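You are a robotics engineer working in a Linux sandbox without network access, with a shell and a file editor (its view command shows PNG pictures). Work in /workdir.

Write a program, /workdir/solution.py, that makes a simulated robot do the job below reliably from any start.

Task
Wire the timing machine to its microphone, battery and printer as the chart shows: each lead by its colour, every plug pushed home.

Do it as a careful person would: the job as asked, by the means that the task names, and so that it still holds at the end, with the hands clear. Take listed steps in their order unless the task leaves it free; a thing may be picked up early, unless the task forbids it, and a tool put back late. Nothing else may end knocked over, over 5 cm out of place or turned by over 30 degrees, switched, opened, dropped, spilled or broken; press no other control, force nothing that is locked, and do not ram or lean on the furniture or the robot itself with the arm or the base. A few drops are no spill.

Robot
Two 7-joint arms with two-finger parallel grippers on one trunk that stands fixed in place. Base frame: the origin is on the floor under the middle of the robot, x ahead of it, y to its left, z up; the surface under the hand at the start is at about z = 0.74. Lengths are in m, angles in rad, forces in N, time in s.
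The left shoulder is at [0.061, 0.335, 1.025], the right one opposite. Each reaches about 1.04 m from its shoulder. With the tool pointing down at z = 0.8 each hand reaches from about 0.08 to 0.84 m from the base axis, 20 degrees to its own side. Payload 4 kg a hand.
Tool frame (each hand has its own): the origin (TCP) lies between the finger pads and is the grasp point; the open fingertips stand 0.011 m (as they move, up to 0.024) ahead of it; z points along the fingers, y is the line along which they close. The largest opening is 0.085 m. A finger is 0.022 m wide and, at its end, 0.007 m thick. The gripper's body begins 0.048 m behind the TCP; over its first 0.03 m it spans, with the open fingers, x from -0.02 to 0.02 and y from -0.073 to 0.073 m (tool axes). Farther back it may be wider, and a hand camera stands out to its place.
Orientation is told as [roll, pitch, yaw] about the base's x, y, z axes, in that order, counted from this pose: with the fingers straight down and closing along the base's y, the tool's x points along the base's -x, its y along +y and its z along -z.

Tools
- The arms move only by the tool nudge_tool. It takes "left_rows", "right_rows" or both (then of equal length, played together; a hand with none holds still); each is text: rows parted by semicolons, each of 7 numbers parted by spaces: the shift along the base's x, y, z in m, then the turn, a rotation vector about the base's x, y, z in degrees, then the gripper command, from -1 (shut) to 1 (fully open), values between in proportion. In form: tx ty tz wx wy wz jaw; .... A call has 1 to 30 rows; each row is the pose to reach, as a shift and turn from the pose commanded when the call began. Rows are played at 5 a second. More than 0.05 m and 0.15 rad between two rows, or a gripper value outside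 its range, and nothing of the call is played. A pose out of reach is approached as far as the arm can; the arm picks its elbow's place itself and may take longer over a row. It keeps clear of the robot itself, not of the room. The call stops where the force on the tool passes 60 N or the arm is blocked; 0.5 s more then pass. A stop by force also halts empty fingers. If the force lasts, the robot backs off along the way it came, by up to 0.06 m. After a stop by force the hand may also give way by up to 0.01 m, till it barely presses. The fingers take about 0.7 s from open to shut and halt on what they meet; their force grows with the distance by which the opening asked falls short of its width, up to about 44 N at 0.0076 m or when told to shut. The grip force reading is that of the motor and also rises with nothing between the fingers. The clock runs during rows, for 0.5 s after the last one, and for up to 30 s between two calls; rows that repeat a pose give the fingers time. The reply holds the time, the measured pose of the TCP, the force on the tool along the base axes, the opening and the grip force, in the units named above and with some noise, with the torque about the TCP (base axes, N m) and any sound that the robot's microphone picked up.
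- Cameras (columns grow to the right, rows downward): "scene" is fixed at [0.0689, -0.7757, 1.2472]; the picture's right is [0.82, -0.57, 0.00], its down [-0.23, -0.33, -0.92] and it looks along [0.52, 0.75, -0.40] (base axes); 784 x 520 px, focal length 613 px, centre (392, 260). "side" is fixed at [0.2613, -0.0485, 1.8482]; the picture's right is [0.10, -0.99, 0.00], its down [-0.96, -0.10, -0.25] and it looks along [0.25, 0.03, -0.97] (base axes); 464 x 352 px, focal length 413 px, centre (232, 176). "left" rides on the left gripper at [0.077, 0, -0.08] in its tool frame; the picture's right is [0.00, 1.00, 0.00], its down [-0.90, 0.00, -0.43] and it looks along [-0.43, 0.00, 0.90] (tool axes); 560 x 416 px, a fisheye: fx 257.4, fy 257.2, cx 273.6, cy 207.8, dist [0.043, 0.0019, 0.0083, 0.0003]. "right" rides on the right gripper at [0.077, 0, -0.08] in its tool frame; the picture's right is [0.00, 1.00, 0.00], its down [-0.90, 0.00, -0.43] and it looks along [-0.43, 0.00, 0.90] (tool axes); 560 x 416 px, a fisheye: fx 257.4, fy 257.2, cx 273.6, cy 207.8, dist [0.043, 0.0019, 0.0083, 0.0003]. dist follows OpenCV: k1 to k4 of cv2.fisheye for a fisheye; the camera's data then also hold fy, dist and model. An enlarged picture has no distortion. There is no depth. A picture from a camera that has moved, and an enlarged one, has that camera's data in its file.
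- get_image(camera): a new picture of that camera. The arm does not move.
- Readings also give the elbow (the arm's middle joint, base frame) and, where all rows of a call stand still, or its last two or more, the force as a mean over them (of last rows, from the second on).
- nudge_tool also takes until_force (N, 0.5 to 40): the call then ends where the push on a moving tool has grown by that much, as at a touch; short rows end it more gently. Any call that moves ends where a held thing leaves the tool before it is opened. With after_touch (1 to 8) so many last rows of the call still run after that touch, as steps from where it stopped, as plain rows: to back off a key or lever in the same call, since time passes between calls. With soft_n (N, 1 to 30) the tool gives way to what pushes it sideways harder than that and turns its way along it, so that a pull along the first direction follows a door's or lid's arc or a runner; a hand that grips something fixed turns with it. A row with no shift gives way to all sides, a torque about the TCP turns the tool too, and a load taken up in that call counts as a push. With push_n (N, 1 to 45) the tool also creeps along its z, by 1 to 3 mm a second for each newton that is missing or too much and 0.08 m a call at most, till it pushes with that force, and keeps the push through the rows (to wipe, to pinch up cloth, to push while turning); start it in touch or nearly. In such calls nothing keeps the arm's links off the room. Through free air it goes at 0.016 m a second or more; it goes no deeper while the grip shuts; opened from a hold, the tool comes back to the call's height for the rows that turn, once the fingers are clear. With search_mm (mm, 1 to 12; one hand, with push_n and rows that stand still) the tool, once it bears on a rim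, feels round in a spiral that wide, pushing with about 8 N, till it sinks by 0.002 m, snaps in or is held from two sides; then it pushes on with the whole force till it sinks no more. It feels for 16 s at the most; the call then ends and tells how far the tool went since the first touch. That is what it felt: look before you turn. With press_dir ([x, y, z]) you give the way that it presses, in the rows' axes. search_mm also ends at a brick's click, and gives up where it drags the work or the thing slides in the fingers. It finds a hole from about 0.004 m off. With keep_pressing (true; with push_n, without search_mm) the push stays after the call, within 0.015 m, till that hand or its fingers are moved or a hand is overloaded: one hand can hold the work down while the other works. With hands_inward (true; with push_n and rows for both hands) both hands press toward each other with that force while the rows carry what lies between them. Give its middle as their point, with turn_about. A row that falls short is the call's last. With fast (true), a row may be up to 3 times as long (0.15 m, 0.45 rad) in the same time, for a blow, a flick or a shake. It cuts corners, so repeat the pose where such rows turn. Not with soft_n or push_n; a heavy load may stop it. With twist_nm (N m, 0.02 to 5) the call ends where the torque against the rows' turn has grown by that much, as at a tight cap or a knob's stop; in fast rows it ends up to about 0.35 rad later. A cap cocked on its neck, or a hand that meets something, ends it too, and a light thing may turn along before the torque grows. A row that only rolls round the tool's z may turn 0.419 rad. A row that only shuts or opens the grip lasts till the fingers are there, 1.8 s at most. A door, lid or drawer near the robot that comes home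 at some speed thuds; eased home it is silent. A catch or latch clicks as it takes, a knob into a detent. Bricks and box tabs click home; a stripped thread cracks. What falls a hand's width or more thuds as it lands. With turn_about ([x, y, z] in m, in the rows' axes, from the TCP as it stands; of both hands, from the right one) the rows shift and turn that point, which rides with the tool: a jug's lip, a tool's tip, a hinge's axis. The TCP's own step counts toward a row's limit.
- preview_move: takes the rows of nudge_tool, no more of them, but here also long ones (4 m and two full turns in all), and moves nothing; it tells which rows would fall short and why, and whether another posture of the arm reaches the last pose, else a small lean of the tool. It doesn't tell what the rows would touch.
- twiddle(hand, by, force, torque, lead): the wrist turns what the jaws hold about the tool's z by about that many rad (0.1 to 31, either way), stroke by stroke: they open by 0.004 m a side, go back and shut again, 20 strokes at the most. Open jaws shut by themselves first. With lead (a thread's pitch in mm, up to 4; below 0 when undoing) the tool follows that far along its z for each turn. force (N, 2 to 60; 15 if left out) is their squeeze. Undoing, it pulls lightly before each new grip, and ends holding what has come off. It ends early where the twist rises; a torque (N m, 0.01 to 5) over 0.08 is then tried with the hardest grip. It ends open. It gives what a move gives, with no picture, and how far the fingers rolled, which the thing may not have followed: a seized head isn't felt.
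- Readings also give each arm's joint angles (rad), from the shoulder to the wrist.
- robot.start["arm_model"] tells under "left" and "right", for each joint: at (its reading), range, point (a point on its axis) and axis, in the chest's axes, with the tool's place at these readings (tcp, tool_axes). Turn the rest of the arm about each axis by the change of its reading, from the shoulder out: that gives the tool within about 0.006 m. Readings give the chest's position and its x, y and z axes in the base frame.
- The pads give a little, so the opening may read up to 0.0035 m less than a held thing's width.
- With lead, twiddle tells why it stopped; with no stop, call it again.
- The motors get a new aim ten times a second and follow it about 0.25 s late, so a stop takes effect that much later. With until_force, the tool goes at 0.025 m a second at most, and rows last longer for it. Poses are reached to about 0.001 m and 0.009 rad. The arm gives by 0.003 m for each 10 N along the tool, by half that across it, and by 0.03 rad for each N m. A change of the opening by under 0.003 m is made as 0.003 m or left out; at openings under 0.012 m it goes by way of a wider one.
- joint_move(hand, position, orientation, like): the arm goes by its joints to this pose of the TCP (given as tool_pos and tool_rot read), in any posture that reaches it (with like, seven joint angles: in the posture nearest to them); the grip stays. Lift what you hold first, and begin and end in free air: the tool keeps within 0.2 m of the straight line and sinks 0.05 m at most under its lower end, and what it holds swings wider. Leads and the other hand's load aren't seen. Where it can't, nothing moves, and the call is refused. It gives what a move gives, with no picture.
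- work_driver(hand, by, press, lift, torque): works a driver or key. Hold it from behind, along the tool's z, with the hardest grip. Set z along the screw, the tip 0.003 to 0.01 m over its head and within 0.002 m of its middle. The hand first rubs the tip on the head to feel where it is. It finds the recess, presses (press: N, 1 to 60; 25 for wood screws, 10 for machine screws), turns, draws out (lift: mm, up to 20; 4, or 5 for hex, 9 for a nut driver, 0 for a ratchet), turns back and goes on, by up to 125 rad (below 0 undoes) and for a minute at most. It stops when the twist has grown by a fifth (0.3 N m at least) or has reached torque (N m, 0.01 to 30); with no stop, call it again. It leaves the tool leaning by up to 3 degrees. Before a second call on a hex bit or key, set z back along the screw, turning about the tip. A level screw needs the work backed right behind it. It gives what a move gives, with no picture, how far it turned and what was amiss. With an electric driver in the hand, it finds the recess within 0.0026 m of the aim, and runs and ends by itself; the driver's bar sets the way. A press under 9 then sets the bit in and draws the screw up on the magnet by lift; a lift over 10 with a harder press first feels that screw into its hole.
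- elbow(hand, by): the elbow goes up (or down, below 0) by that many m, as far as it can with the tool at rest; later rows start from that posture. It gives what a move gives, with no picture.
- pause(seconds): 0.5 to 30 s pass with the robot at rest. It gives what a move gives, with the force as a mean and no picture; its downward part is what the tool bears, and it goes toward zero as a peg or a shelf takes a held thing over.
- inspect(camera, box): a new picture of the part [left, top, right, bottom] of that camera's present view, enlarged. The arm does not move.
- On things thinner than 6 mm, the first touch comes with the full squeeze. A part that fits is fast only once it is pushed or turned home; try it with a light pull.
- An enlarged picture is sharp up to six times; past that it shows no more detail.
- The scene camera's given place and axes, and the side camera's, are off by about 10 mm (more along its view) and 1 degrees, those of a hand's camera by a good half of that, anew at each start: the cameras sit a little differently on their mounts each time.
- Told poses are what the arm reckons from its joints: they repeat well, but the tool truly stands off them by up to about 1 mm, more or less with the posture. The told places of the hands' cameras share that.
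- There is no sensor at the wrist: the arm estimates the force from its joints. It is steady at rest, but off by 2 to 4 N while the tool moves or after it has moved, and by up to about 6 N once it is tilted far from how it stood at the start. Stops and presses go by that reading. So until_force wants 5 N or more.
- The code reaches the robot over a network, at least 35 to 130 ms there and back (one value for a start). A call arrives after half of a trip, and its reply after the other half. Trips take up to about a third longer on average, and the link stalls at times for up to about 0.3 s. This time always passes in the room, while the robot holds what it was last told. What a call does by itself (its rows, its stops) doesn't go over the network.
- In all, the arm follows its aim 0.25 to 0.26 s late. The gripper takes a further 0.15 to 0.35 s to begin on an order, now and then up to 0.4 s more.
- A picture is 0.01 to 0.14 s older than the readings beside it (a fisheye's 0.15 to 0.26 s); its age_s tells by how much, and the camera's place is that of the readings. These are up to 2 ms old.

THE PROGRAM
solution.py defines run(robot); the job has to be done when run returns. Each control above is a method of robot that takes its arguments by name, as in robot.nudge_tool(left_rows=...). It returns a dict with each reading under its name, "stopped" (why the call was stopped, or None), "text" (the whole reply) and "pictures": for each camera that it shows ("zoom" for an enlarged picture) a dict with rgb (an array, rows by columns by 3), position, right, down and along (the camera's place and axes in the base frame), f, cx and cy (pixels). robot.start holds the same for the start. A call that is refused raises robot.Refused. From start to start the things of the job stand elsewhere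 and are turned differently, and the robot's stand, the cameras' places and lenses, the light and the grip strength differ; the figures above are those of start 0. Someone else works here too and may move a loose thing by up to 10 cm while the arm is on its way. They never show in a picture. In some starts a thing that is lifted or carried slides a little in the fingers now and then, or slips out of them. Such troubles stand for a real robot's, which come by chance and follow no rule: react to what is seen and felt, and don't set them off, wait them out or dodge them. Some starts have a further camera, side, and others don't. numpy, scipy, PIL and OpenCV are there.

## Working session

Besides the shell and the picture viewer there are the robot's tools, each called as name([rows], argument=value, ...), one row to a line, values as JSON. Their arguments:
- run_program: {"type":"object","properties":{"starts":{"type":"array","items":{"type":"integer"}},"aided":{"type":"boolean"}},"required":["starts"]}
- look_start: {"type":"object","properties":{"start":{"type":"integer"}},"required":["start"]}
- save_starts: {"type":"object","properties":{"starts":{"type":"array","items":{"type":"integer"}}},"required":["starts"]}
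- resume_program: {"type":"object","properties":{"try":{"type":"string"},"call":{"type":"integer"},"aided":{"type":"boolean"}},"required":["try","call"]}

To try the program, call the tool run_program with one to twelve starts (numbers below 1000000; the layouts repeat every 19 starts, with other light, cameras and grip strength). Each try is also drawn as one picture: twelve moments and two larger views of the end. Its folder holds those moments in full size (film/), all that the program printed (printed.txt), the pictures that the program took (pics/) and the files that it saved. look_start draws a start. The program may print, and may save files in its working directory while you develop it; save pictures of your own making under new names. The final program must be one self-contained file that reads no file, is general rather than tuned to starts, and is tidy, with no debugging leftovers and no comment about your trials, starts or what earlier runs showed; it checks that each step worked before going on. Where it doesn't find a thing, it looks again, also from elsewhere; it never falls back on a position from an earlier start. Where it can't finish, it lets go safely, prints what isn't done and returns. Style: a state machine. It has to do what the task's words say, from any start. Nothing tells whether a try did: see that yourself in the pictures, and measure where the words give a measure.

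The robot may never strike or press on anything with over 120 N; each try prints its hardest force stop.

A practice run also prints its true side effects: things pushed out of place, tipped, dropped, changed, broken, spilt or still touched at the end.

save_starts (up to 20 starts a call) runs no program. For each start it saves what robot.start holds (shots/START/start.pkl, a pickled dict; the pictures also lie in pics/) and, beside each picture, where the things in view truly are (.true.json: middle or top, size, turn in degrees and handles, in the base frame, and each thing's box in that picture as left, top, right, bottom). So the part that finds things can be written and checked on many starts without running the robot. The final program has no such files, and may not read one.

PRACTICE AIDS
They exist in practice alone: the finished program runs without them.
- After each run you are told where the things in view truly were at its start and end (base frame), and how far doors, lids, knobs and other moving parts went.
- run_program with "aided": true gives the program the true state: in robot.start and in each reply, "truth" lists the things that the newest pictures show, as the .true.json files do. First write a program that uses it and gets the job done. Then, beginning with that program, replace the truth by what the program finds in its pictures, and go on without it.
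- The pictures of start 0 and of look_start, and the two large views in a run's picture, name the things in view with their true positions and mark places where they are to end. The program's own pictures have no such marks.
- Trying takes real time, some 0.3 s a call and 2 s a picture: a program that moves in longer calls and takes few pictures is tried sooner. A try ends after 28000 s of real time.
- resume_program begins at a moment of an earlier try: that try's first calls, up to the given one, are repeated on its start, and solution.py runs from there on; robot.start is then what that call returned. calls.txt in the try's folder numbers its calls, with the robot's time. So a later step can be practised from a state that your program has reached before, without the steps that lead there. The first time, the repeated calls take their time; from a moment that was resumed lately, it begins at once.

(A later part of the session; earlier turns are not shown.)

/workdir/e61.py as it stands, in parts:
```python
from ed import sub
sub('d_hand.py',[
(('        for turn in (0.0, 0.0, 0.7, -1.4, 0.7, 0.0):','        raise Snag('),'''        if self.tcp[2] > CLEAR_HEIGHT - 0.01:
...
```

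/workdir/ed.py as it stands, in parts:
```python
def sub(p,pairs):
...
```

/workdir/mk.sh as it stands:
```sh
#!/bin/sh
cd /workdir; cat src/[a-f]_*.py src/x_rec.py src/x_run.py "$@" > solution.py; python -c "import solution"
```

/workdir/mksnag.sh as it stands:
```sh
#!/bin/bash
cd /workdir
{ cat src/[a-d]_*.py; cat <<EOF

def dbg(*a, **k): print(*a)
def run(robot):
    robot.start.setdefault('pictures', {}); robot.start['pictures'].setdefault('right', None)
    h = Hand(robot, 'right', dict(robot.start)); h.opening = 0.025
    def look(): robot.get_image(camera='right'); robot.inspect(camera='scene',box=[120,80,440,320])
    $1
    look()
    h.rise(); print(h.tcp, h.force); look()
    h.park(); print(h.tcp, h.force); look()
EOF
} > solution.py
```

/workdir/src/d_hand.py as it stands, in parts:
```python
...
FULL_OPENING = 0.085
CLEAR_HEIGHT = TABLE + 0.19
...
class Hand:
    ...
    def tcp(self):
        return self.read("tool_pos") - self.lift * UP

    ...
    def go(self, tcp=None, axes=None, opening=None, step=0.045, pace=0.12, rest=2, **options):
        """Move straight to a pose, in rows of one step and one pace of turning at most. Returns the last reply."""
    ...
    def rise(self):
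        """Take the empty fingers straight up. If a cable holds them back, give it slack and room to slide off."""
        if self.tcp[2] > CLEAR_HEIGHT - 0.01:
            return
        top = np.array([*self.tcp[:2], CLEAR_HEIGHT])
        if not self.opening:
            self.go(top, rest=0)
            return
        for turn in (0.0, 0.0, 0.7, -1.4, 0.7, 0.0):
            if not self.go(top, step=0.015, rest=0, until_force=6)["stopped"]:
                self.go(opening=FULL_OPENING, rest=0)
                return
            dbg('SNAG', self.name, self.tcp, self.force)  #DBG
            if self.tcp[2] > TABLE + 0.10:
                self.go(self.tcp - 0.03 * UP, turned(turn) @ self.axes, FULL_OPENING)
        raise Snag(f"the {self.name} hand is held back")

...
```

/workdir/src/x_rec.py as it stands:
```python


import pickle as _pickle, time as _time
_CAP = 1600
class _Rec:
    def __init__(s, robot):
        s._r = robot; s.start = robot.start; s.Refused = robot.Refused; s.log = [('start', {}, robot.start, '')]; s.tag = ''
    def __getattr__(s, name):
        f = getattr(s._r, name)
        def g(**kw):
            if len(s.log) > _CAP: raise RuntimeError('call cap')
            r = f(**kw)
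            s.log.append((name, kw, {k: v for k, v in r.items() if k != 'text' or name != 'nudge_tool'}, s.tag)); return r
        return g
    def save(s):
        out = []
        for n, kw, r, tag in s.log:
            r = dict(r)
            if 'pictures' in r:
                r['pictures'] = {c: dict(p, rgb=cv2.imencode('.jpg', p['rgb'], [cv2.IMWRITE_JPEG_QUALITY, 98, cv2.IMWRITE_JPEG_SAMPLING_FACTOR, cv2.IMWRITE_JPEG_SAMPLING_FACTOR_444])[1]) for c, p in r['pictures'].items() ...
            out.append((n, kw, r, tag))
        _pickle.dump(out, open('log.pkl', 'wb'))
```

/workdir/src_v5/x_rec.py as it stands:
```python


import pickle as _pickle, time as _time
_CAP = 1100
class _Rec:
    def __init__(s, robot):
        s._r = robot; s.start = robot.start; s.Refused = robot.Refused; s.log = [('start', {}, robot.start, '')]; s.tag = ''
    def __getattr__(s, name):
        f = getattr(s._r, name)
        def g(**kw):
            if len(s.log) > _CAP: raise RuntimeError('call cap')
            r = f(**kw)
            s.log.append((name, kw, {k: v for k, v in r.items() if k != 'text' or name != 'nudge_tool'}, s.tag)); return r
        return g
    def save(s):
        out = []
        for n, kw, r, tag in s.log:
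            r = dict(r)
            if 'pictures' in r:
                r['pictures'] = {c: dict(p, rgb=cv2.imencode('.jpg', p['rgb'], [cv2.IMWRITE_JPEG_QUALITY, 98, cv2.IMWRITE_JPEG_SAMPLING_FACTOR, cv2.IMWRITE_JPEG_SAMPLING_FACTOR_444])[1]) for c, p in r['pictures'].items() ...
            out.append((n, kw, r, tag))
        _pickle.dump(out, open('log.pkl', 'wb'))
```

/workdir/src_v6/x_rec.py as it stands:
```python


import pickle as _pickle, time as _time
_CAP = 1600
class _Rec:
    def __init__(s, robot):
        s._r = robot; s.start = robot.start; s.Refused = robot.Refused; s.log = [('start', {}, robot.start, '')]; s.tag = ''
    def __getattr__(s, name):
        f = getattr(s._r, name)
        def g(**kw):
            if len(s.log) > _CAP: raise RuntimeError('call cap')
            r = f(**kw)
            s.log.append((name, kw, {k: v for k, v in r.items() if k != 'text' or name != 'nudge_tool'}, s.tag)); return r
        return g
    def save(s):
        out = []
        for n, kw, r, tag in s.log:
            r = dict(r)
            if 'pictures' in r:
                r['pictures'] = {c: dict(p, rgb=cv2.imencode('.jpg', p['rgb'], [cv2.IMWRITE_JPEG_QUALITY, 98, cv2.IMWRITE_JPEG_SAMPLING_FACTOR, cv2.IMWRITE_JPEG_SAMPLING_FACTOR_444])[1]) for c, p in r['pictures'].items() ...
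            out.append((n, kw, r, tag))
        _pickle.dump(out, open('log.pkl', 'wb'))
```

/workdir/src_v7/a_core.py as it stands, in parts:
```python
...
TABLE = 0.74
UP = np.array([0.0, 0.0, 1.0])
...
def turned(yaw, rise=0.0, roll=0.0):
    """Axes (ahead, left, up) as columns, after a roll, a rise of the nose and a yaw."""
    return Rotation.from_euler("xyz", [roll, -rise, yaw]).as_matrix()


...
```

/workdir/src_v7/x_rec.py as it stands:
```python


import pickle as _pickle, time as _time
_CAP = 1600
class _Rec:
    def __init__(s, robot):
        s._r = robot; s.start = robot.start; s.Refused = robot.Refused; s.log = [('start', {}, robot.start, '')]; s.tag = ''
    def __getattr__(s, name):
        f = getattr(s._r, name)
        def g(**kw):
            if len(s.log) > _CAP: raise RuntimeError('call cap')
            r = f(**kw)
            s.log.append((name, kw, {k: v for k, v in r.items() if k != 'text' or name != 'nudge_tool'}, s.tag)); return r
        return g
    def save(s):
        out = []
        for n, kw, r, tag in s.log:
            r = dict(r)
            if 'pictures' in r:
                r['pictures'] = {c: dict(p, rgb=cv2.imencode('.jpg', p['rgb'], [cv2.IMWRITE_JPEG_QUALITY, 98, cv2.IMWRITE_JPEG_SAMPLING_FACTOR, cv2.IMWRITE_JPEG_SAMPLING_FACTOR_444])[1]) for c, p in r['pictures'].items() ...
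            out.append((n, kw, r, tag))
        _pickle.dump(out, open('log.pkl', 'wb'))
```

View /workdir/v/a.png

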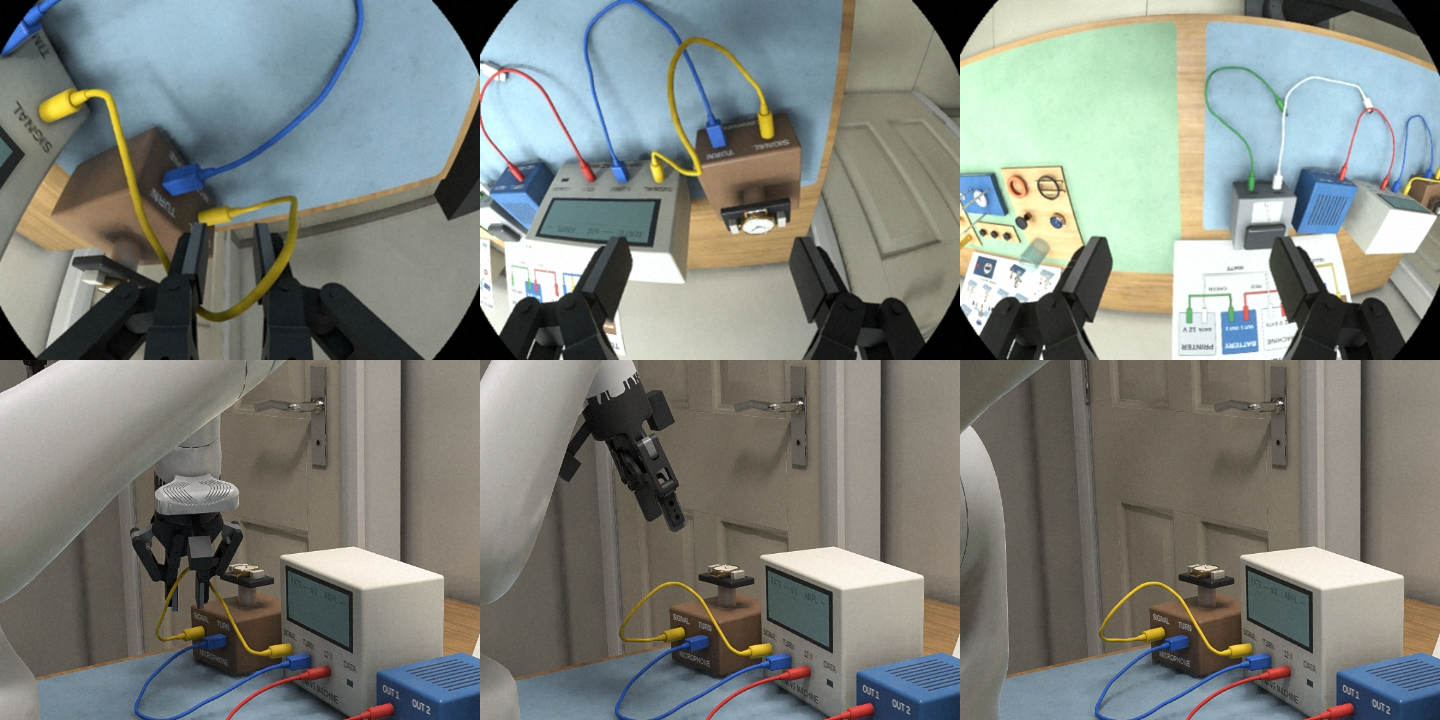

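```bash
cd /workdir && cat > e62.py <<'E'
from ed import sub
sub('d_hand.py',[
('top = np.array([*self.tcp[:2], CLEAR_HEIGHT])','top, axes = np.array([*self.tcp[:2], CLEAR_HEIGHT]), self.axes'),
('(0.0, 0.0, 0.7, -1.4, 0.7, 0.0)','(0.0, 0.7, -0.7, 1.4, -1.4, 0.0)'),
('''            if self.tcp[2] > TABLE + 0.10:
                self.go(self.tcp - 0.03 * UP, turned(turn) @ self.axes, FULL_OPENING)
''','''            if self.tcp[2] > TABLE + 0.08:
                self.go(self.tcp - 0.025 * UP, turned(turn) @ axes, FULL_OPENING, until_force=10)
''')])
E
python3 e62.py; ./mksnag.sh "h.go(h.tcp-[0.01,0,0.015], turned(1.2)@h.axes); print(h.force)"
```

```text
(no output)
```

resume_program(try="022_start63", call=502)

```text
start 63: the program ran to its end; ended at 837 s after 15 calls; force stops 0; side effects: none; picture: runs/026_start63/film.png
truly, at the start (base frame, m): yellow lead middle [0.312, 0.16, 0.743]; yellow plug middle [0.403, 0.233, 0.746], turned -73.0 degrees; yellow plug middle [0.427, 0.152, 0.746], turned -73.0 degrees; blue lead middle [0.383, 0.022, 0.743]; blue plug middle [0.475, 0.09, 0.746], turned -75.0 degrees; blue plug middle [0.496, 0.009, 0.746], turned -75.0 degrees; red lead middle [0.37, -0.048, 0.748]; red plug middle [0.482, -0.036, 0.746], turned -110.0 degrees; red plug middle [0.454, -0.115, 0.746], turned -110.0 degrees; white lead middle [0.263, -0.061, 0.742]; white plug middle [0.371, -0.092, 0.745], turned -128.0 degrees; white plug middle [0.319, -0.158, 0.745], turned -128.0 degrees; green lead middle [0.343, -0.412, 0.743]; green plug middle [0.398, -0.314, 0.746], turned -51.0 degrees; green plug middle [0.45, -0.38, 0.746], turned -51.0 degrees; strip printer middle [0.61, -0.341, 0.787], turned -89.0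 degrees
truly, at the end (base frame, m): yellow lead middle [0.466, 0.145, 0.818]; yellow plug middle [0.527, 0.212, 0.78], turned -89.0 degrees; yellow plug middle [0.569, 0.072, 0.78], turned -99.0 degrees; blue lead middle [0.436, 0.087, 0.761]; blue plug middle [0.52, 0.16, 0.78], turned -89.0 degrees; blue plug middle [0.553, 0.023, 0.78], turned -99.0 degrees; red lead middle [0.432, -0.087, 0.768]; red plug middle [0.544, -0.026, 0.78], turned -99.0 degrees; red plug middle [0.516, -0.167, 0.78], turned -96.0 degrees; white lead middle [0.387, -0.255, 0.752]; white plug middle [0.373, -0.108, 0.745], turned -46.0 degrees; white plug middle [0.535, -0.316, 0.78], turned -89.0 degrees; green lead middle [0.399, -0.402, 0.753]; green plug middle [0.398, -0.314, 0.746], turned -51.0 degrees; green plug middle [0.537, -0.368, 0.78], turned -88.0 degrees; strip printer middle [0.61, -0.341, 0.787], turned -89.0 degrees
[ 0.89 -1.22 -0.71]
SNAG right [0.4809 0.1557 0.8619] [ 0.9 -2.5 -4.5]
SNAG right [0.4808 0.1569 0.8979] [-0.4 -0.3 -0.6]
[0.4798 0.158  0.9308] [ 0.23 -0.38 -0.67]
[ 0.4395 -0.4799  1.0696] [ 0.5 -0.6 -0.8]
```

```bash
cd /workdir && ./mksnag.sh "pass"
```

```text
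(no output)
```

resume_program(try="022_start63", call=502)

```text
start 63: the program ran to its end; ended at 828 s after 12 calls; force stops 0; side effects: none; picture: runs/027_start63/film.png
truly, at the start (base frame, m): yellow lead middle [0.312, 0.16, 0.743]; yellow plug middle [0.403, 0.233, 0.746], turned -73.0 degrees; yellow plug middle [0.427, 0.152, 0.746], turned -73.0 degrees; blue lead middle [0.383, 0.022, 0.743]; blue plug middle [0.475, 0.09, 0.746], turned -75.0 degrees; blue plug middle [0.496, 0.009, 0.746], turned -75.0 degrees; red lead middle [0.37, -0.048, 0.748]; red plug middle [0.482, -0.036, 0.746], turned -110.0 degrees; red plug middle [0.454, -0.115, 0.746], turned -110.0 degrees; white lead middle [0.263, -0.061, 0.742]; white plug middle [0.371, -0.092, 0.745], turned -128.0 degrees; white plug middle [0.319, -0.158, 0.745], turned -128.0 degrees; green lead middle [0.343, -0.412, 0.743]; green plug middle [0.398, -0.314, 0.746], turned -51.0 degrees; green plug middle [0.45, -0.38, 0.746], turned -51.0 degrees; strip printer middle [0.61, -0.341, 0.787], turned -89.0 degrees
truly, at the end (base frame, m): yellow lead middle [0.458, 0.143, 0.815]; yellow plug middle [0.527, 0.212, 0.78], turned -89.0 degrees; yellow plug middle [0.569, 0.071, 0.78], turned -99.0 degrees; blue lead middle [0.436, 0.087, 0.761]; blue plug middle [0.52, 0.16, 0.78], turned -88.0 degrees; blue plug middle [0.553, 0.023, 0.78], turned -99.0 degrees; red lead middle [0.432, -0.087, 0.768]; red plug middle [0.544, -0.026, 0.78], turned -99.0 degrees; red plug middle [0.516, -0.167, 0.78], turned -96.0 degrees; white lead middle [0.387, -0.255, 0.752]; white plug middle [0.373, -0.108, 0.745], turned -46.0 degrees; white plug middle [0.535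, -0.316, 0.78], turned -89.0 degrees; green lead middle [0.399, -0.402, 0.753]; green plug middle [0.398, -0.314, 0.746], turned -51.0 degrees; green plug middle [0.537, -0.368, 0.78], turned -88.0 degrees; strip printer middle [0.61, -0.341, 0.787], turned -89.0 degrees
SNAG right [0.4915 0.1555 0.8825] [ 1.1 -2.2 -3.2]
[0.4909 0.1574 0.93  ] [ 0.47 -0.97 -0.19]
[ 0.4398 -0.4796  1.0696] [-0.1  0.2 -0.7]
```

```bash
cd /workdir && ./mksnag.sh "h.go(h.tcp-[0.01,0,0.015], turned(-1.0)@h.axes); print(h.force)"
```

```text
(no output)
```

resume_program(try="022_start63", call=502)

```text
start 63: the program ran to its end; ended at 830 s after 11 calls; force stops 0; side effects: none; picture: runs/028_start63/film.png
truly, at the start (base frame, m): yellow lead middle [0.312, 0.16, 0.743]; yellow plug middle [0.403, 0.233, 0.746], turned -73.0 degrees; yellow plug middle [0.427, 0.152, 0.746], turned -73.0 degrees; blue lead middle [0.383, 0.022, 0.743]; blue plug middle [0.475, 0.09, 0.746], turned -75.0 degrees; blue plug middle [0.496, 0.009, 0.746], turned -75.0 degrees; red lead middle [0.37, -0.048, 0.748]; red plug middle [0.482, -0.036, 0.746], turned -110.0 degrees; red plug middle [0.454, -0.115, 0.746], turned -110.0 degrees; white lead middle [0.263, -0.061, 0.742]; white plug middle [0.371, -0.092, 0.745], turned -128.0 degrees; white plug middle [0.319, -0.158, 0.745], turned -128.0 degrees; green lead middle [0.343, -0.412, 0.743]; green plug middle [0.398, -0.314, 0.746], turned -51.0 degrees; green plug middle [0.45, -0.38, 0.746], turned -51.0 degrees; strip printer middle [0.61, -0.341, 0.787], turned -89.0 degrees
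truly, at the end (base frame, m): yellow lead middle [0.45, 0.143, 0.794]; yellow plug middle [0.527, 0.213, 0.78], turned -89.0 degrees; yellow plug middle [0.57, 0.071, 0.78], turned -99.0 degrees; blue lead middle [0.436, 0.087, 0.761]; blue plug middle [0.52, 0.16, 0.78], turned -88.0 degrees; blue plug middle [0.553, 0.023, 0.78], turned -99.0 degrees; red lead middle [0.432, -0.087, 0.768]; red plug middle [0.544, -0.026, 0.78], turned -99.0 degrees; red plug middle [0.516, -0.167, 0.78], turned -96.0 degrees; white lead middle [0.387, -0.255, 0.752]; white plug middle [0.373, -0.108, 0.745], turned -46.0 degrees; white plug middle [0.535, -0.316, 0.78], turned -89.0 degrees; green lead middle [0.399, -0.402, 0.753]; green plug middle [0.398, -0.314, 0.746], turned -51.0 degrees; green plug middle [0.537, -0.368, 0.78], turned -88.0 degrees; strip printer middle [0.61, -0.341, 0.787], turned -89.0 degrees
[ 0.91  0.16 -0.3 ]
[0.4803 0.158  0.93  ] [ 0.94  0.26 -0.72]
[ 0.4402 -0.4803  1.0704] [ 0.7  0.9 -0.6]
```

```bash
cd /workdir && ./mk.sh && rm -rf src_v8 && cp -r src src_v8 && df -h /workdir | tail -1
```

```text
/dev/vda        252G  6.9G   75G   9% /
```

run_program(starts=[82,64,65,66,67,68,69,70,71,72,73,74])

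```text
start 82: the program ran to its end; ended at 1099 s after 684 calls; force stops 0; side effects: none; picture: runs/029_start82/film.png
truly, at the start (base frame, m): yellow lead middle [0.312, 0.16, 0.743]; yellow plug middle [0.403, 0.232, 0.746], turned -73.0 degrees; yellow plug middle [0.428, 0.152, 0.746], turned -73.0 degrees; blue lead middle [0.383, 0.022, 0.743]; blue plug middle [0.475, 0.09, 0.746], turned -75.0 degrees; blue plug middle [0.496, 0.008, 0.746], turned -75.0 degrees; red lead middle [0.37, -0.048, 0.748]; red plug middle [0.482, -0.036, 0.746], turned -110.0 degrees; red plug middle [0.454, -0.115, 0.746], turned -110.0 degrees; white lead middle [0.263, -0.061, 0.742]; white plug middle [0.371, -0.092, 0.745], turned -128.0 degrees; white plug middle [0.319, -0.158, 0.745], turned -128.0 degrees; green lead middle [0.343, -0.412, 0.743]; green plug middle [0.398, -0.314, 0.746], turned -51.0 degrees; green plug middle [0.45, -0.38, 0.746], turned -51.0 degrees; timing machine middle [0.616, -0.012, 0.811], turned -99.0 degrees
truly, at the end (base frame, m): yellow lead middle [0.447, 0.135, 0.761]; yellow plug middle [0.527, 0.212, 0.78], turned -88.0 degrees; yellow plug middle [0.57, 0.07, 0.78], turned -98.0 degrees; blue lead middle [0.437, 0.084, 0.76]; blue plug middle [0.52, 0.16, 0.78], turned -88.0 degrees; blue plug middle [0.554, 0.022, 0.78], turned -98.0 degrees; red lead middle [0.434, -0.088, 0.762]; red plug middle [0.545, -0.027, 0.78], turned -98.0 degrees; red plug middle [0.517, -0.167, 0.779], turned -97.0 degrees; white lead middle [0.454, -0.193, 0.771]; white plug middle [0.537, -0.077, 0.78], turned -97.0 degrees; white plug middle [0.537, -0.316, 0.78], turned -90.0 degrees; green lead middle [0.428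, -0.297, 0.761]; green plug middle [0.511, -0.219, 0.78], turned -97.0 degrees; green plug middle [0.538, -0.368, 0.78], turned -89.0 degrees; strip printer middle [0.612, -0.341, 0.787], turned -89.0 degrees
All ten plugs are home.

start 64: the program ran to its end; ended at 1147 s after 693 calls; force stops 0; side effects: none; picture: runs/029_start64/film.png
truly, at the start (base frame, m): yellow lead middle [0.319, 0.332, 0.743]; yellow plug middle [0.383, 0.429, 0.746], turned -55.0 degrees; yellow plug middle [0.432, 0.36, 0.746], turned -54.0 degrees; blue lead middle [0.317, 0.217, 0.743]; blue plug middle [0.398, 0.298, 0.746], turned -67.0 degrees; blue plug middle [0.431, 0.22, 0.746], turned -67.0 degrees; red lead middle [0.318, 0.116, 0.743]; red plug middle [0.422, 0.158, 0.746], turned -90.0 degrees; red plug middle [0.422, 0.074, 0.746], turned -90.0 degrees; white lead middle [0.386, 0.043, 0.744]; white plug middle [0.49, 0.071, 0.745], turned -94.0 degrees; white plug middle [0.484, -0.013, 0.745], turned -94.0 degrees; green lead middle [0.25, -0.073, 0.742]; green plug middle [0.346, -0.016, 0.746], turned -82.0 degrees; green plug middle [0.359, -0.099, 0.746], turned -81.0 degrees; battery pack middle [0.605, -0.002, 0.775], turned -96.0 degrees
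truly, at the end (base frame, m): yellow lead middle [0.394, 0.334, 0.764]; yellow plug middle [0.497, 0.41, 0.78], turned -80.0 degrees; yellow plug middle [0.498, 0.272, 0.78], turned -89.0 degrees; blue lead middle [0.393, 0.285, 0.761]; blue plug middle [0.497, 0.358, 0.78], turned -80.0 degrees; blue plug middle [0.491, 0.222, 0.78], turned -89.0 degrees; red lead middle [0.415, 0.094, 0.761]; red plug middle [0.491, 0.172, 0.78], turned -88.0 degrees; red plug middle [0.535, 0.032, 0.78], turned -96.0 degrees; white lead middle [0.435, 0.001, 0.763]; white plug middle [0.492, 0.121, 0.78], turned -86.0 degrees; white plug middle [0.546, -0.109, 0.78], turned -94.0 degrees; green lead middle [0.437, -0.09, 0.76]; green plug middle [0.529, -0.02, 0.78], turned -95.0 degrees; green plug middle [0.543, -0.161, 0.78], turned -93.0 degrees; microphone stand middle [0.561, 0.395, 0.797], turned -80.0 degrees
All ten plugs are home.

start 65: the program ran to its end; ended at 1249 s after 742 calls; force stops 0; side effects: none; picture: runs/029_start65/film.png
truly, at the start (base frame, m): yellow lead middle [0.346, 0.166, 0.743]; yellow plug middle [0.45, 0.216, 0.746], turned -86.0 degrees; yellow plug middle [0.457, 0.132, 0.746], turned -86.0 degrees; blue lead middle [0.325, 0.03, 0.743]; blue plug middle [0.431, 0.071, 0.746], turned -90.0 degrees; blue plug middle [0.43, -0.013, 0.746], turned -90.0 degrees; red lead middle [0.333, -0.137, 0.743]; red plug middle [0.413, -0.058, 0.746], turned -67.0 degrees; red plug middle [0.445, -0.135, 0.746], turned -67.0 degrees; white lead middle [0.342, -0.253, 0.746]; white plug middle [0.439, -0.2, 0.745], turned -85.0 degrees; white plug middle [0.447, -0.283, 0.745], turned -85.0 degrees; green lead middle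 [0.231, -0.268, 0.74]; green plug middle [0.328, -0.213, 0.746], turned -83.0 degrees; green plug middle [0.339, -0.296, 0.746], turned -83.0 degrees; timing machine middle [0.58, -0.001, 0.811], turned -93.0 degrees
truly, at the end (base frame, m): yellow lead middle [0.418, 0.136, 0.761]; yellow plug middle [0.518, 0.206, 0.78], turned -82.0 degrees; yellow plug middle [0.525, 0.076, 0.78], turned -92.0 degrees; blue lead middle [0.414, 0.087, 0.761]; blue plug middle [0.517, 0.154, 0.78], turned -82.0 degrees; blue plug middle [0.514, 0.026, 0.78], turned -92.0 degrees; red lead middle [0.413, -0.096, 0.76]; red plug middle [0.511, -0.024, 0.78], turned -92.0 degrees; red plug middle [0.511, -0.172, 0.78], turned -90.0 degrees; white lead middle [0.437, -0.191, 0.766]; white plug middle [0.508, -0.074, 0.78], turned -90.0 degrees; white plug middle [0.538, -0.304, 0.78], turned -95.0 degrees; green lead middle [0.423, -0.293, 0.762]; green plug middle [0.511, -0.224, 0.78], turned -90.0 degrees; green plug middle [0.534, -0.355, 0.78], turned -97.0 degrees; strip printer middle [0.611, -0.336, 0.787], turned -94.0 degrees
All ten plugs are home.

start 66: the program ran to its end; ended at 1314 s after 796 calls; force stops 0; side effects: none; picture: runs/029_start66/film.png
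truly, at the start (base frame, m): yellow lead middle [0.469, 0.201, 0.743]; yellow plug middle [0.551, 0.284, 0.746], turned -66.0 degrees; yellow plug middle [0.584, 0.207, 0.746], turned -64.0 degrees; blue lead middle [0.453, 0.091, 0.743]; blue plug middle [0.564, 0.119, 0.746], turned -93.0 degrees; blue plug middle [0.553, 0.05, 0.746], turned -94.0 degrees; red lead middle [0.535, -0.103, 0.743]; red plug middle [0.643, -0.083, 0.746], turned -99.0 degrees; red plug middle [0.629, -0.167, 0.746], turned -105.0 degrees; white lead middle [0.538, -0.094, 0.745]; white plug middle [0.639, -0.05, 0.745], turned -89.0 degrees; white plug middle [0.643, -0.134, 0.745], turned -90.0 degrees; green lead middle [0.521, -0.289, 0.743]; green plug middle [0.634, -0.282, 0.746], turned -109.0 degrees; green plug middle [0.607, -0.361, 0.746], turned -109.0 degrees; battery pack middle [0.743, -0.148, 0.775], turned -89.0 degrees
truly, at the end (base frame, m): yellow lead middle [0.614, 0.2, 0.761]; yellow plug middle [0.726, 0.282, 0.78], turned -75.0 degrees; yellow plug middle [0.703, 0.117, 0.78], turned -96.0 degrees; blue lead middle [0.612, 0.154, 0.762]; blue plug middle [0.731, 0.23, 0.78], turned -75.0 degrees; blue plug middle [0.69, 0.068, 0.78], turned -95.0 degrees; red lead middle [0.587, -0.072, 0.761]; red plug middle [0.683, 0.018, 0.78], turned -93.0 degrees; red plug middle [0.669, -0.123, 0.78], turned -89.0 degrees; white lead middle [0.608, -0.134, 0.768]; white plug middle [0.678, -0.031, 0.779], turned -96.0 degrees; white plug middle [0.702, -0.272, 0.78], turned -113.0 degrees; green lead middle [0.579, -0.241, 0.761]; green plug middle [0.67, -0.175, 0.78], turned -89.0 degrees; green plug middle [0.683, -0.321, 0.78], turned -112.0 degrees
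All ten plugs are home.

start 67: the program ran to its end; ended at 1120 s after 692 calls; force stops 0; side effects: none; picture: runs/029_start67/film.png
truly, at the start (base frame, m): yellow lead middle [0.442, 0.278, 0.743]; yellow plug middle [0.545, 0.332, 0.746], turned -84.0 degrees; yellow plug middle [0.555, 0.248, 0.746], turned -84.0 degrees; blue lead middle [0.392, 0.107, 0.743]; blue plug middle [0.5, 0.144, 0.746], turned -93.0 degrees; blue plug middle [0.496, 0.06, 0.746], turned -93.0 degrees; red lead middle [0.385, -0.085, 0.744]; red plug middle [0.465, -0.008, 0.746], turned -63.0 degrees; red plug middle [0.492, -0.067, 0.746], turned -62.0 degrees; white lead middle [0.403, -0.163, 0.743]; white plug middle [0.512, -0.151, 0.745], turned -107.0 degrees; white plug middle [0.493, -0.23, 0.745], turned -105.0 degrees; green lead middle [0.307, -0.166, 0.742]; green plug middle [0.418, -0.162, 0.746], turned -105.0 degrees; green plug middle [0.391, -0.243, 0.746], turned -116.0 degrees; strip printer middle [0.644, -0.287, 0.787], turned -92.0 degrees
truly, at the end (base frame, m): yellow lead middle [0.49, 0.188, 0.763]; yellow plug middle [0.605, 0.258, 0.78], turned -91.0 degrees; yellow plug middle [0.577, 0.113, 0.78], turned -83.0 degrees; blue lead middle [0.485, 0.136, 0.761]; blue plug middle [0.595, 0.206, 0.78], turned -91.0 degrees; blue plug middle [0.574, 0.062, 0.78], turned -84.0 degrees; red lead middle [0.467, -0.057, 0.76]; red plug middle [0.579, 0.012, 0.78], turned -83.0 degrees; red plug middle [0.551, -0.126, 0.78], turned -84.0 degrees; white lead middle [0.488, -0.148, 0.767]; white plug middle [0.585, -0.038, 0.78], turned -83.0 degrees; white plug middle [0.571, -0.259, 0.78], turned -92.0 degrees; green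 lead middle [0.464, -0.25, 0.761]; green plug middle [0.557, -0.178, 0.78], turned -84.0 degrees; green plug middle [0.57, -0.311, 0.78], turned -92.0 degrees; strip printer middle [0.645, -0.287, 0.787], turned -92.0 degrees
All ten plugs are home.

start 68: the program ran to its end; ended at 1455 s after 854 calls; force stops 0; side effects: none; picture: runs/029_start68/film.png
truly, at the start (base frame, m): yellow lead middle [0.351, 0.3, 0.743]; yellow plug middle [0.434, 0.381, 0.746], turned -67.0 degrees; yellow plug middle [0.467, 0.304, 0.746], turned -67.0 degrees; blue lead middle [0.349, 0.158, 0.743]; blue plug middle [0.463, 0.157, 0.746], turned -112.0 degrees; blue plug middle [0.431, 0.079, 0.746], turned -112.0 degrees; red lead middle [0.396, 0.096, 0.744]; red plug middle [0.508, 0.106, 0.746], turned -107.0 degrees; red plug middle [0.483, 0.025, 0.746], turned -107.0 degrees; white lead middle [0.37, -0.111, 0.744]; white plug middle [0.445, -0.028, 0.745], turned -64.0 degrees; white plug middle [0.482, -0.103, 0.745], turned -64.0 degrees; green lead middle [0.315, -0.2, 0.743]; green plug middle [0.421, -0.164, 0.746], turned -95.0 degrees; green plug middle [0.417, -0.247, 0.746], turned -94.0 degrees; timing machine middle [0.612, 0.132, 0.811], turned -95.0 degrees
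truly, at the end (base frame, m): yellow lead middle [0.416, 0.249, 0.754]; yellow plug middle [0.434, 0.384, 0.746], turned -38.0 degrees; yellow plug middle [0.56, 0.211, 0.78], turned -94.0 degrees; blue lead middle [0.47, 0.228, 0.761]; blue plug middle [0.588, 0.303, 0.78], turned -92.0 degrees; blue plug middle [0.548, 0.161, 0.78], turned -92.0 degrees; red lead middle [0.468, 0.079, 0.767]; red plug middle [0.543, 0.112, 0.78], turned -95.0 degrees; red plug middle [0.562, -0.024, 0.78], turned -92.0 degrees; white lead middle [0.471, -0.073, 0.763]; white plug middle [0.538, 0.061, 0.78], turned -90.0 degrees; white plug middle [0.56, -0.178, 0.78], turned -91.0 degrees; green lead middle [0.471, -0.136, 0.76]; green plug middle [0.561, -0.077, 0.78], turned -90.0 degrees; green plug middle [0.559, -0.229, 0.78], turned -92.0 degrees; black seal ring middle [0.61, -0.651, 0.758], turned -90.0 degrees
Not done: yellow lead at microphone SIGNAL.

start 69: the program ran to its end; ended at 1084 s after 659 calls; force stops 0; side effects: none; picture: runs/029_start69/film.png
truly, at the start (base frame, m): yellow lead middle [0.372, 0.36, 0.743]; yellow plug middle [0.488, 0.367, 0.746], turned -108.0 degrees; yellow plug middle [0.463, 0.287, 0.746], turned -108.0 degrees; blue lead middle [0.361, 0.176, 0.743]; blue plug middle [0.475, 0.18, 0.746], turned -110.0 degrees; blue plug middle [0.447, 0.101, 0.746], turned -110.0 degrees; red lead middle [0.407, 0.079, 0.744]; red plug middle [0.515, 0.075, 0.746], turned -112.0 degrees; red plug middle [0.484, -0.003, 0.746], turned -112.0 degrees; white lead middle [0.302, 0.005, 0.742]; white plug middle [0.414, 0.003, 0.745], turned -113.0 degrees; white plug middle [0.381, -0.074, 0.745], turned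 -113.0 degrees; green lead middle [0.333, -0.243, 0.743]; green plug middle [0.445, -0.231, 0.746], turned -106.0 degrees; green plug middle [0.422, -0.312, 0.746], turned -106.0 degrees; strip printer middle [0.614, -0.228, 0.787], turned -92.0 degrees
truly, at the end (base frame, m): yellow lead middle [0.486, 0.25, 0.763]; yellow plug middle [0.606, 0.314, 0.78], turned -90.0 degrees; yellow plug middle [0.57, 0.174, 0.78], turned -87.0 degrees; blue lead middle [0.481, 0.2, 0.761]; blue plug middle [0.597, 0.261, 0.78], turned -89.0 degrees; blue plug middle [0.563, 0.124, 0.78], turned -88.0 degrees; red lead middle [0.46, 0.008, 0.76]; red plug middle [0.564, 0.073, 0.78], turned -87.0 degrees; red plug middle [0.55, -0.071, 0.78], turned -90.0 degrees; white lead middle [0.467, -0.086, 0.766]; white plug middle [0.567, 0.024, 0.78], turned -87.0 degrees; white plug middle [0.541, -0.199, 0.78], turned -93.0 degrees; green lead middle [0.445, -0.183, 0.76]; green plug middle [0.551, -0.124, 0.78], turned -89.0 degrees; green plug middle [0.539, -0.25, 0.78], turned -93.0 degrees; microphone stand middle [0.666, 0.288, 0.797], turned -90.0 degrees
All ten plugs are home.

start 70: the program ran to its end; ended at 1100 s after 661 calls; force stops 0; side effects: none; picture: runs/029_start70/film.png
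truly, at the start (base frame, m): yellow lead middle [0.396, 0.37, 0.743]; yellow plug middle [0.511, 0.354, 0.746], turned -119.0 degrees; yellow plug middle [0.471, 0.281, 0.746], turned -119.0 degrees; blue lead middle [0.439, 0.26, 0.743]; blue plug middle [0.553, 0.262, 0.746], turned -111.0 degrees; blue plug middle [0.523, 0.183, 0.746], turned -111.0 degrees; red lead middle [0.472, 0.051, 0.743]; red plug middle [0.575, 0.096, 0.746], turned -88.0 degrees; red plug middle [0.578, 0.012, 0.746], turned -88.0 degrees; white lead middle [0.474, -0.11, 0.743]; white plug middle [0.558, -0.036, 0.745], turned -71.0 degrees; white plug middle [0.585, -0.116, 0.745], turned -71.0 degrees; green lead middle [0.472, -0.229, 0.743]; green plug middle [0.564, -0.163, 0.746], turned -77.0 degrees; green plug middle [0.583, -0.245, 0.746], turned -77.0 degrees; microphone stand middle [0.681, 0.332, 0.797], turned -90.0 degrees
truly, at the end (base frame, m): yellow lead middle [0.519, 0.277, 0.764]; yellow plug middle [0.621, 0.358, 0.78], turned -90.0 degrees; yellow plug middle [0.619, 0.208, 0.78], turned -80.0 degrees; blue lead middle [0.517, 0.224, 0.76]; blue plug middle [0.612, 0.306, 0.78], turned -90.0 degrees; blue plug middle [0.619, 0.158, 0.78], turned -81.0 degrees; red lead middle [0.534, 0.042, 0.761]; red plug middle [0.627, 0.108, 0.78], turned -80.0 degrees; red plug middle [0.641, -0.016, 0.78], turned -100.0 degrees; white lead middle [0.547, -0.059, 0.764]; white plug middle [0.635, 0.058, 0.78], turned -78.0 degrees; white plug middle [0.635, -0.168, 0.78], turned -92.0 degrees; green lead middle [0.537, -0.138, 0.76]; green plug middle [0.633, -0.067, 0.78], turned -100.0 degrees; green plug middle [0.635, -0.22, 0.78], turned -91.0 degrees; microphone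 stand middle [0.681, 0.332, 0.797], turned -90.0 degrees
All ten plugs are home.

start 71: the program ran to its end; ended at 1214 s after 747 calls; force stops 0; side effects: none; picture: runs/029_start71/film.png
truly, at the start (base frame, m): yellow lead middle [0.448, 0.383, 0.743]; yellow plug middle [0.56, 0.351, 0.746], turned -127.0 degrees; yellow plug middle [0.509, 0.284, 0.746], turned -127.0 degrees; blue lead middle [0.437, 0.158, 0.743]; blue plug middle [0.544, 0.198, 0.746], turned -91.0 degrees; blue plug middle [0.542, 0.114, 0.746], turned -91.0 degrees; red lead middle [0.403, 0.118, 0.744]; red plug middle [0.509, 0.151, 0.746], turned -94.0 degrees; red plug middle [0.504, 0.066, 0.746], turned -97.0 degrees; white lead middle [0.447, -0.122, 0.743]; white plug middle [0.549, -0.076, 0.745], turned -88.0 degrees; white plug middle [0.552, -0.16, 0.745], turned -88.0 degrees; green lead middle [0.319, -0.154, 0.737]; green plug middle [0.43, -0.137, 0.746], turned -103.0 degrees; green plug middle [0.41, -0.218, 0.746], turned -104.0 degrees; timing machine middle [0.682, 0.098, 0.811], turned -86.0 degrees
truly, at the end (base frame, m): yellow lead middle [0.53, 0.245, 0.763]; yellow plug middle [0.641, 0.322, 0.78], turned -84.0 degrees; yellow plug middle [0.622, 0.17, 0.78], turned -87.0 degrees; blue lead middle [0.528, 0.195, 0.761]; blue plug middle [0.638, 0.269, 0.78], turned -83.0 degrees; blue plug middle [0.616, 0.12, 0.78], turned -87.0 degrees; red lead middle [0.522, -0.006, 0.76]; red plug middle [0.617, 0.069, 0.78], turned -86.0 degrees; red plug middle [0.625, -0.077, 0.78], turned -92.0 degrees; white lead middle [0.541, -0.099, 0.764]; white plug middle [0.62, 0.02, 0.78], turned -86.0 degrees; white plug middle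 [0.635, -0.215, 0.78], turned -96.0 degrees; green lead middle [0.527, -0.195, 0.76]; green plug middle [0.623, -0.129, 0.78], turned -91.0 degrees; green plug middle [0.63, -0.266, 0.78], turned -96.0 degrees; microphone stand middle [0.704, 0.303, 0.797], turned -84.0 degrees
All ten plugs are home.

start 72: the program ran to its end; ended at 1089 s after 645 calls; force stops 0; side effects: none; picture: runs/029_start72/film.png
truly, at the start (base frame, m): yellow lead middle [0.368, 0.367, 0.743]; yellow plug middle [0.466, 0.428, 0.746], turned -79.0 degrees; yellow plug middle [0.482, 0.346, 0.746], turned -79.0 degrees; blue lead middle [0.379, 0.13, 0.743]; blue plug middle [0.493, 0.142, 0.746], turned -105.0 degrees; blue plug middle [0.468, 0.062, 0.746], turned -106.0 degrees; red lead middle [0.285, 0.16, 0.743]; red plug middle [0.398, 0.198, 0.746], turned -92.0 degrees; red plug middle [0.379, 0.115, 0.746], turned -88.0 degrees; white lead middle [0.239, 0.081, 0.742]; white plug middle [0.338, 0.068, 0.745], turned -125.0 degrees; white plug middle [0.322, -0.005, 0.745], turned -120.0 degrees; green lead middle [0.313, -0.259, 0.743]; green plug middle [0.382, -0.171, 0.746], turned -61.0 degrees; green plug middle [0.424, -0.244, 0.746], turned -60.0 degrees; microphone stand middle [0.609, 0.335, 0.797], turned -95.0 degrees
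truly, at the end (base frame, m): yellow lead middle [0.452, 0.291, 0.761]; yellow plug middle [0.554, 0.366, 0.78], turned -94.0 degrees; yellow plug middle [0.551, 0.216, 0.78], turned -85.0 degrees; blue lead middle [0.445, 0.239, 0.76]; blue plug middle [0.542, 0.314, 0.78], turned -94.0 degrees; blue plug middle [0.547, 0.166, 0.78], turned -86.0 degrees; red lead middle [0.437, 0.043, 0.761]; red plug middle [0.549, 0.115, 0.78], turned -85.0 degrees; red plug middle [0.521, -0.031, 0.78], turned -85.0 degrees; white lead middle [0.445, -0.034, 0.767]; white plug middle [0.553, 0.066, 0.78], turned -85.0 degrees; white plug middle [0.514, -0.159, 0.78], turned -108.0 degrees; green lead middle [0.414, -0.131, 0.761]; green plug middle [0.526, -0.083, 0.78], turned -84.0 degrees; green plug middle [0.499, -0.208, 0.78], turned -107.0 degrees; microphone stand middle [0.612, 0.335, 0.797], turned -95.0 degrees
All ten plugs are home.

start 73: the program ran to its end; ended at 1193 s after 707 calls; force stops 0; side effects: none; picture: runs/029_start73/film.png
truly, at the start (base frame, m): yellow lead middle [0.491, 0.249, 0.743]; yellow plug middle [0.556, 0.345, 0.746], turned -55.0 degrees; yellow plug middle [0.603, 0.276, 0.746], turned -55.0 degrees; blue lead middle [0.472, 0.174, 0.744]; blue plug middle [0.58, 0.21, 0.747], turned -94.0 degrees; blue plug middle [0.575, 0.125, 0.746], turned -93.0 degrees; red lead middle [0.488, 0.016, 0.743]; red plug middle [0.597, 0.042, 0.746], turned -98.0 degrees; red plug middle [0.585, -0.041, 0.746], turned -98.0 degrees; white lead middle [0.487, -0.024, 0.744]; white plug middle [0.594, 0.008, 0.745], turned -96.0 degrees; white plug middle [0.586, -0.076, 0.745], turned -96.0 degrees; green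 lead middle [0.426, -0.184, 0.743]; green plug middle [0.527, -0.135, 0.746], turned -86.0 degrees; green plug middle [0.533, -0.218, 0.746], turned -86.0 degrees; timing machine middle [0.709, 0.086, 0.811], turned -93.0 degrees
truly, at the end (base frame, m): yellow lead middle [0.555, 0.228, 0.764]; yellow plug middle [0.661, 0.301, 0.78], turned -75.0 degrees; yellow plug middle [0.657, 0.164, 0.78], turned -93.0 degrees; blue lead middle [0.554, 0.183, 0.761]; blue plug middle [0.665, 0.249, 0.78], turned -76.0 degrees; blue plug middle [0.646, 0.115, 0.78], turned -94.0 degrees; red lead middle [0.555, -0.008, 0.76]; red plug middle [0.641, 0.065, 0.78], turned -92.0 degrees; red plug middle [0.667, -0.071, 0.78], turned -91.0 degrees; white lead middle [0.583, -0.102, 0.767]; white plug middle [0.638, 0.015, 0.78], turned -93.0 degrees; white plug middle [0.696, -0.218, 0.78], turned -108.0 degrees; green lead middle [0.575, -0.191, 0.76]; green plug middle [0.667, -0.124, 0.78], turned -90.0 degrees; green plug middle [0.68, -0.268, 0.78], turned -108.0 degrees; microphone stand middle [0.725, 0.291, 0.797], turned -76.0 degrees
All ten plugs are home.

start 74: the program ran to its end; ended at 1220 s after 736 calls; force stops 0; side effects: none; picture: runs/029_start74/film.png
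truly, at the start (base frame, m): yellow lead middle [0.37, 0.229, 0.743]; yellow plug middle [0.432, 0.323, 0.746], turned -51.0 degrees; yellow plug middle [0.485, 0.258, 0.746], turned -51.0 degrees; blue lead middle [0.311, 0.142, 0.743]; blue plug middle [0.414, 0.19, 0.746], turned -80.0 degrees; blue plug middle [0.418, 0.118, 0.746], turned -83.0 degrees; red lead middle [0.345, 0.044, 0.743]; red plug middle [0.455, 0.064, 0.746], turned -100.0 degrees; red plug middle [0.438, -0.018, 0.746], turned -100.0 degrees; white lead middle [0.283, -0.144, 0.742]; white plug middle [0.368, -0.072, 0.745], turned -72.0 degrees; white plug middle [0.394, -0.152, 0.745], turned -72.0 degrees; green lead middle [0.334, -0.252, 0.743]; green plug middle [0.438, -0.208, 0.746], turned -89.0 degrees; green plug middle [0.439, -0.292, 0.746], turned -89.0 degrees; timing machine middle [0.566, 0.094, 0.811], turned -93.0 degrees
truly, at the end (base frame, m): yellow lead middle [0.443, 0.269, 0.761]; yellow plug middle [0.565, 0.316, 0.78], turned -100.0 degrees; yellow plug middle [0.513, 0.173, 0.78], turned -94.0 degrees; blue lead middle [0.427, 0.213, 0.761]; blue plug middle [0.548, 0.266, 0.78], turned -100.0 degrees; blue plug middle [0.502, 0.124, 0.78], turned -94.0 degrees; red lead middle [0.393, 0.002, 0.761]; red plug middle [0.497, 0.074, 0.78], turned -93.0 degrees; red plug middle [0.485, -0.073, 0.78], turned -86.0 degrees; white lead middle [0.438, -0.098, 0.773]; white plug middle [0.494, 0.024, 0.78], turned -93.0 degrees; white plug middle [0.549, -0.211, 0.78], turned -94.0 degrees; green lead middle [0.421, -0.21, 0.76]; green plug middle [0.489, -0.126, 0.78], turned -86.0 degrees; green plug middle [0.546, -0.263, 0.78], turned -93.0 degrees; microphone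 stand middle [0.62, 0.279, 0.797], turned -100.0 degrees
All ten plugs are home.
```

```bash
cd /workdir; cat odd.sh; grep -v '^[0-9]*   ' runs/029_start68/dbg.txt | grep -n "yellow 0\|stance\|free\|Error\|SNAG\|goal" | grep -v survey | cut -c1-170 | head -70
```

```text
#!/bin/bash
# the unusual lines of runs
for r in "$@"; do echo "# $r"; grep -E "== (FREE|TUG|PUT_DOWN|REGRIP|DRAW_BACK|MAKE_ROOM|SCAN)|NOT |FELT|BLOCKED|False$|brace False|carried False|socket None|Error|skip|unseen|relay gap|free by" $r/dbg.txt | grep -v "drive\|entry\|survey" | cut -c1-110 | sed 's/  */ /g' | tr '\n' ';' | fold -w 2000; echo; done
30:68 goal [ 0.601  0.317  0.159 -0.   ] [ 0.601  0.329 -0.052  0.   ]
59:109 stance left [27.  0.] 12
93:168 stance left [20.  0.] 12
121:221 stance right [20.  0.] 12
152:276 stance right [20.  0.] 12
180:328 stance left [27.  0.] 9
208:382 stance right [27.  0.] 12
232:430 == INSPECT yellow 0 right
235:436 == CHOOSE yellow 0 right
236:436 == SCAN yellow 0 right
238:440 == CHOOSE yellow 0 right
240:440 == INSPECT yellow 0 right
243:446 == CHOOSE yellow 0 right
244:446 == SCAN yellow 0 right
246:450 == CHOOSE yellow 0 right
252:458 stance right [20. 14.] 12
277:502 == INSPECT yellow 0 right
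280:506 == CHOOSE yellow 0 right
281:506 == SCAN yellow 0 right
283:510 == CHOOSE yellow 0 right
289:518 stance right [27.  0.] 12
313:571 == INSPECT yellow 0 right
316:577 == CHOOSE yellow 0 right
317:577 == SCAN yellow 0 right
319:581 == CHOOSE yellow 0 right
321:581 == INSPECT yellow 0 right
324:587 == CHOOSE yellow 0 right
325:587 == SCAN yellow 0 right
327:591 == CHOOSE yellow 0 right
334:596 free [ 0.525 -0.178  0.745 -0.877 -0.   ] [ 0.503 -0.189  0.746 -0.3    0.   ] 1
335:597 free by left [ 0.483 -0.127  0.745] -0.8855 0.0000 0.0140 0.0000
342:610 SNAG left [ 0.451 -0.159  0.844] [0.5 0.1 1.3]
346:615 == INSPECT yellow 0 right
349:621 == CHOOSE yellow 0 right
350:621 == SCAN yellow 0 right
352:625 == CHOOSE yellow 0 right
358:631 stance left [20.  0.] 12
379:665 stance left [20.  0.] 12
403:707 == INSPECT yellow 0 right
406:713 == CHOOSE yellow 0 right
407:713 == SCAN yellow 0 right
409:717 == CHOOSE yellow 0 right
411:717 == INSPECT yellow 0 right
414:723 == CHOOSE yellow 0 right
415:723 == SCAN yellow 0 right
417:727 == CHOOSE yellow 0 right
419:727 == INSPECT yellow 0 right
422:733 == CHOOSE yellow 0 right
423:733 == SCAN yellow 0 right
425:737 == CHOOSE yellow 0 right
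427:737 == INSPECT yellow 0 right
430:743 == CHOOSE yellow 0 right
431:743 == SCAN yellow 0 right
433:747 == CHOOSE yellow 0 right
435:747 == INSPECT yellow 0 right
438:753 == CHOOSE yellow 0 right
439:753 == SCAN yellow 0 right
441:757 == CHOOSE yellow 0 right
443:757 == INSPECT yellow 0 right
446:763 == CHOOSE yellow 0 right
447:763 == CHECK yellow 0 right
```

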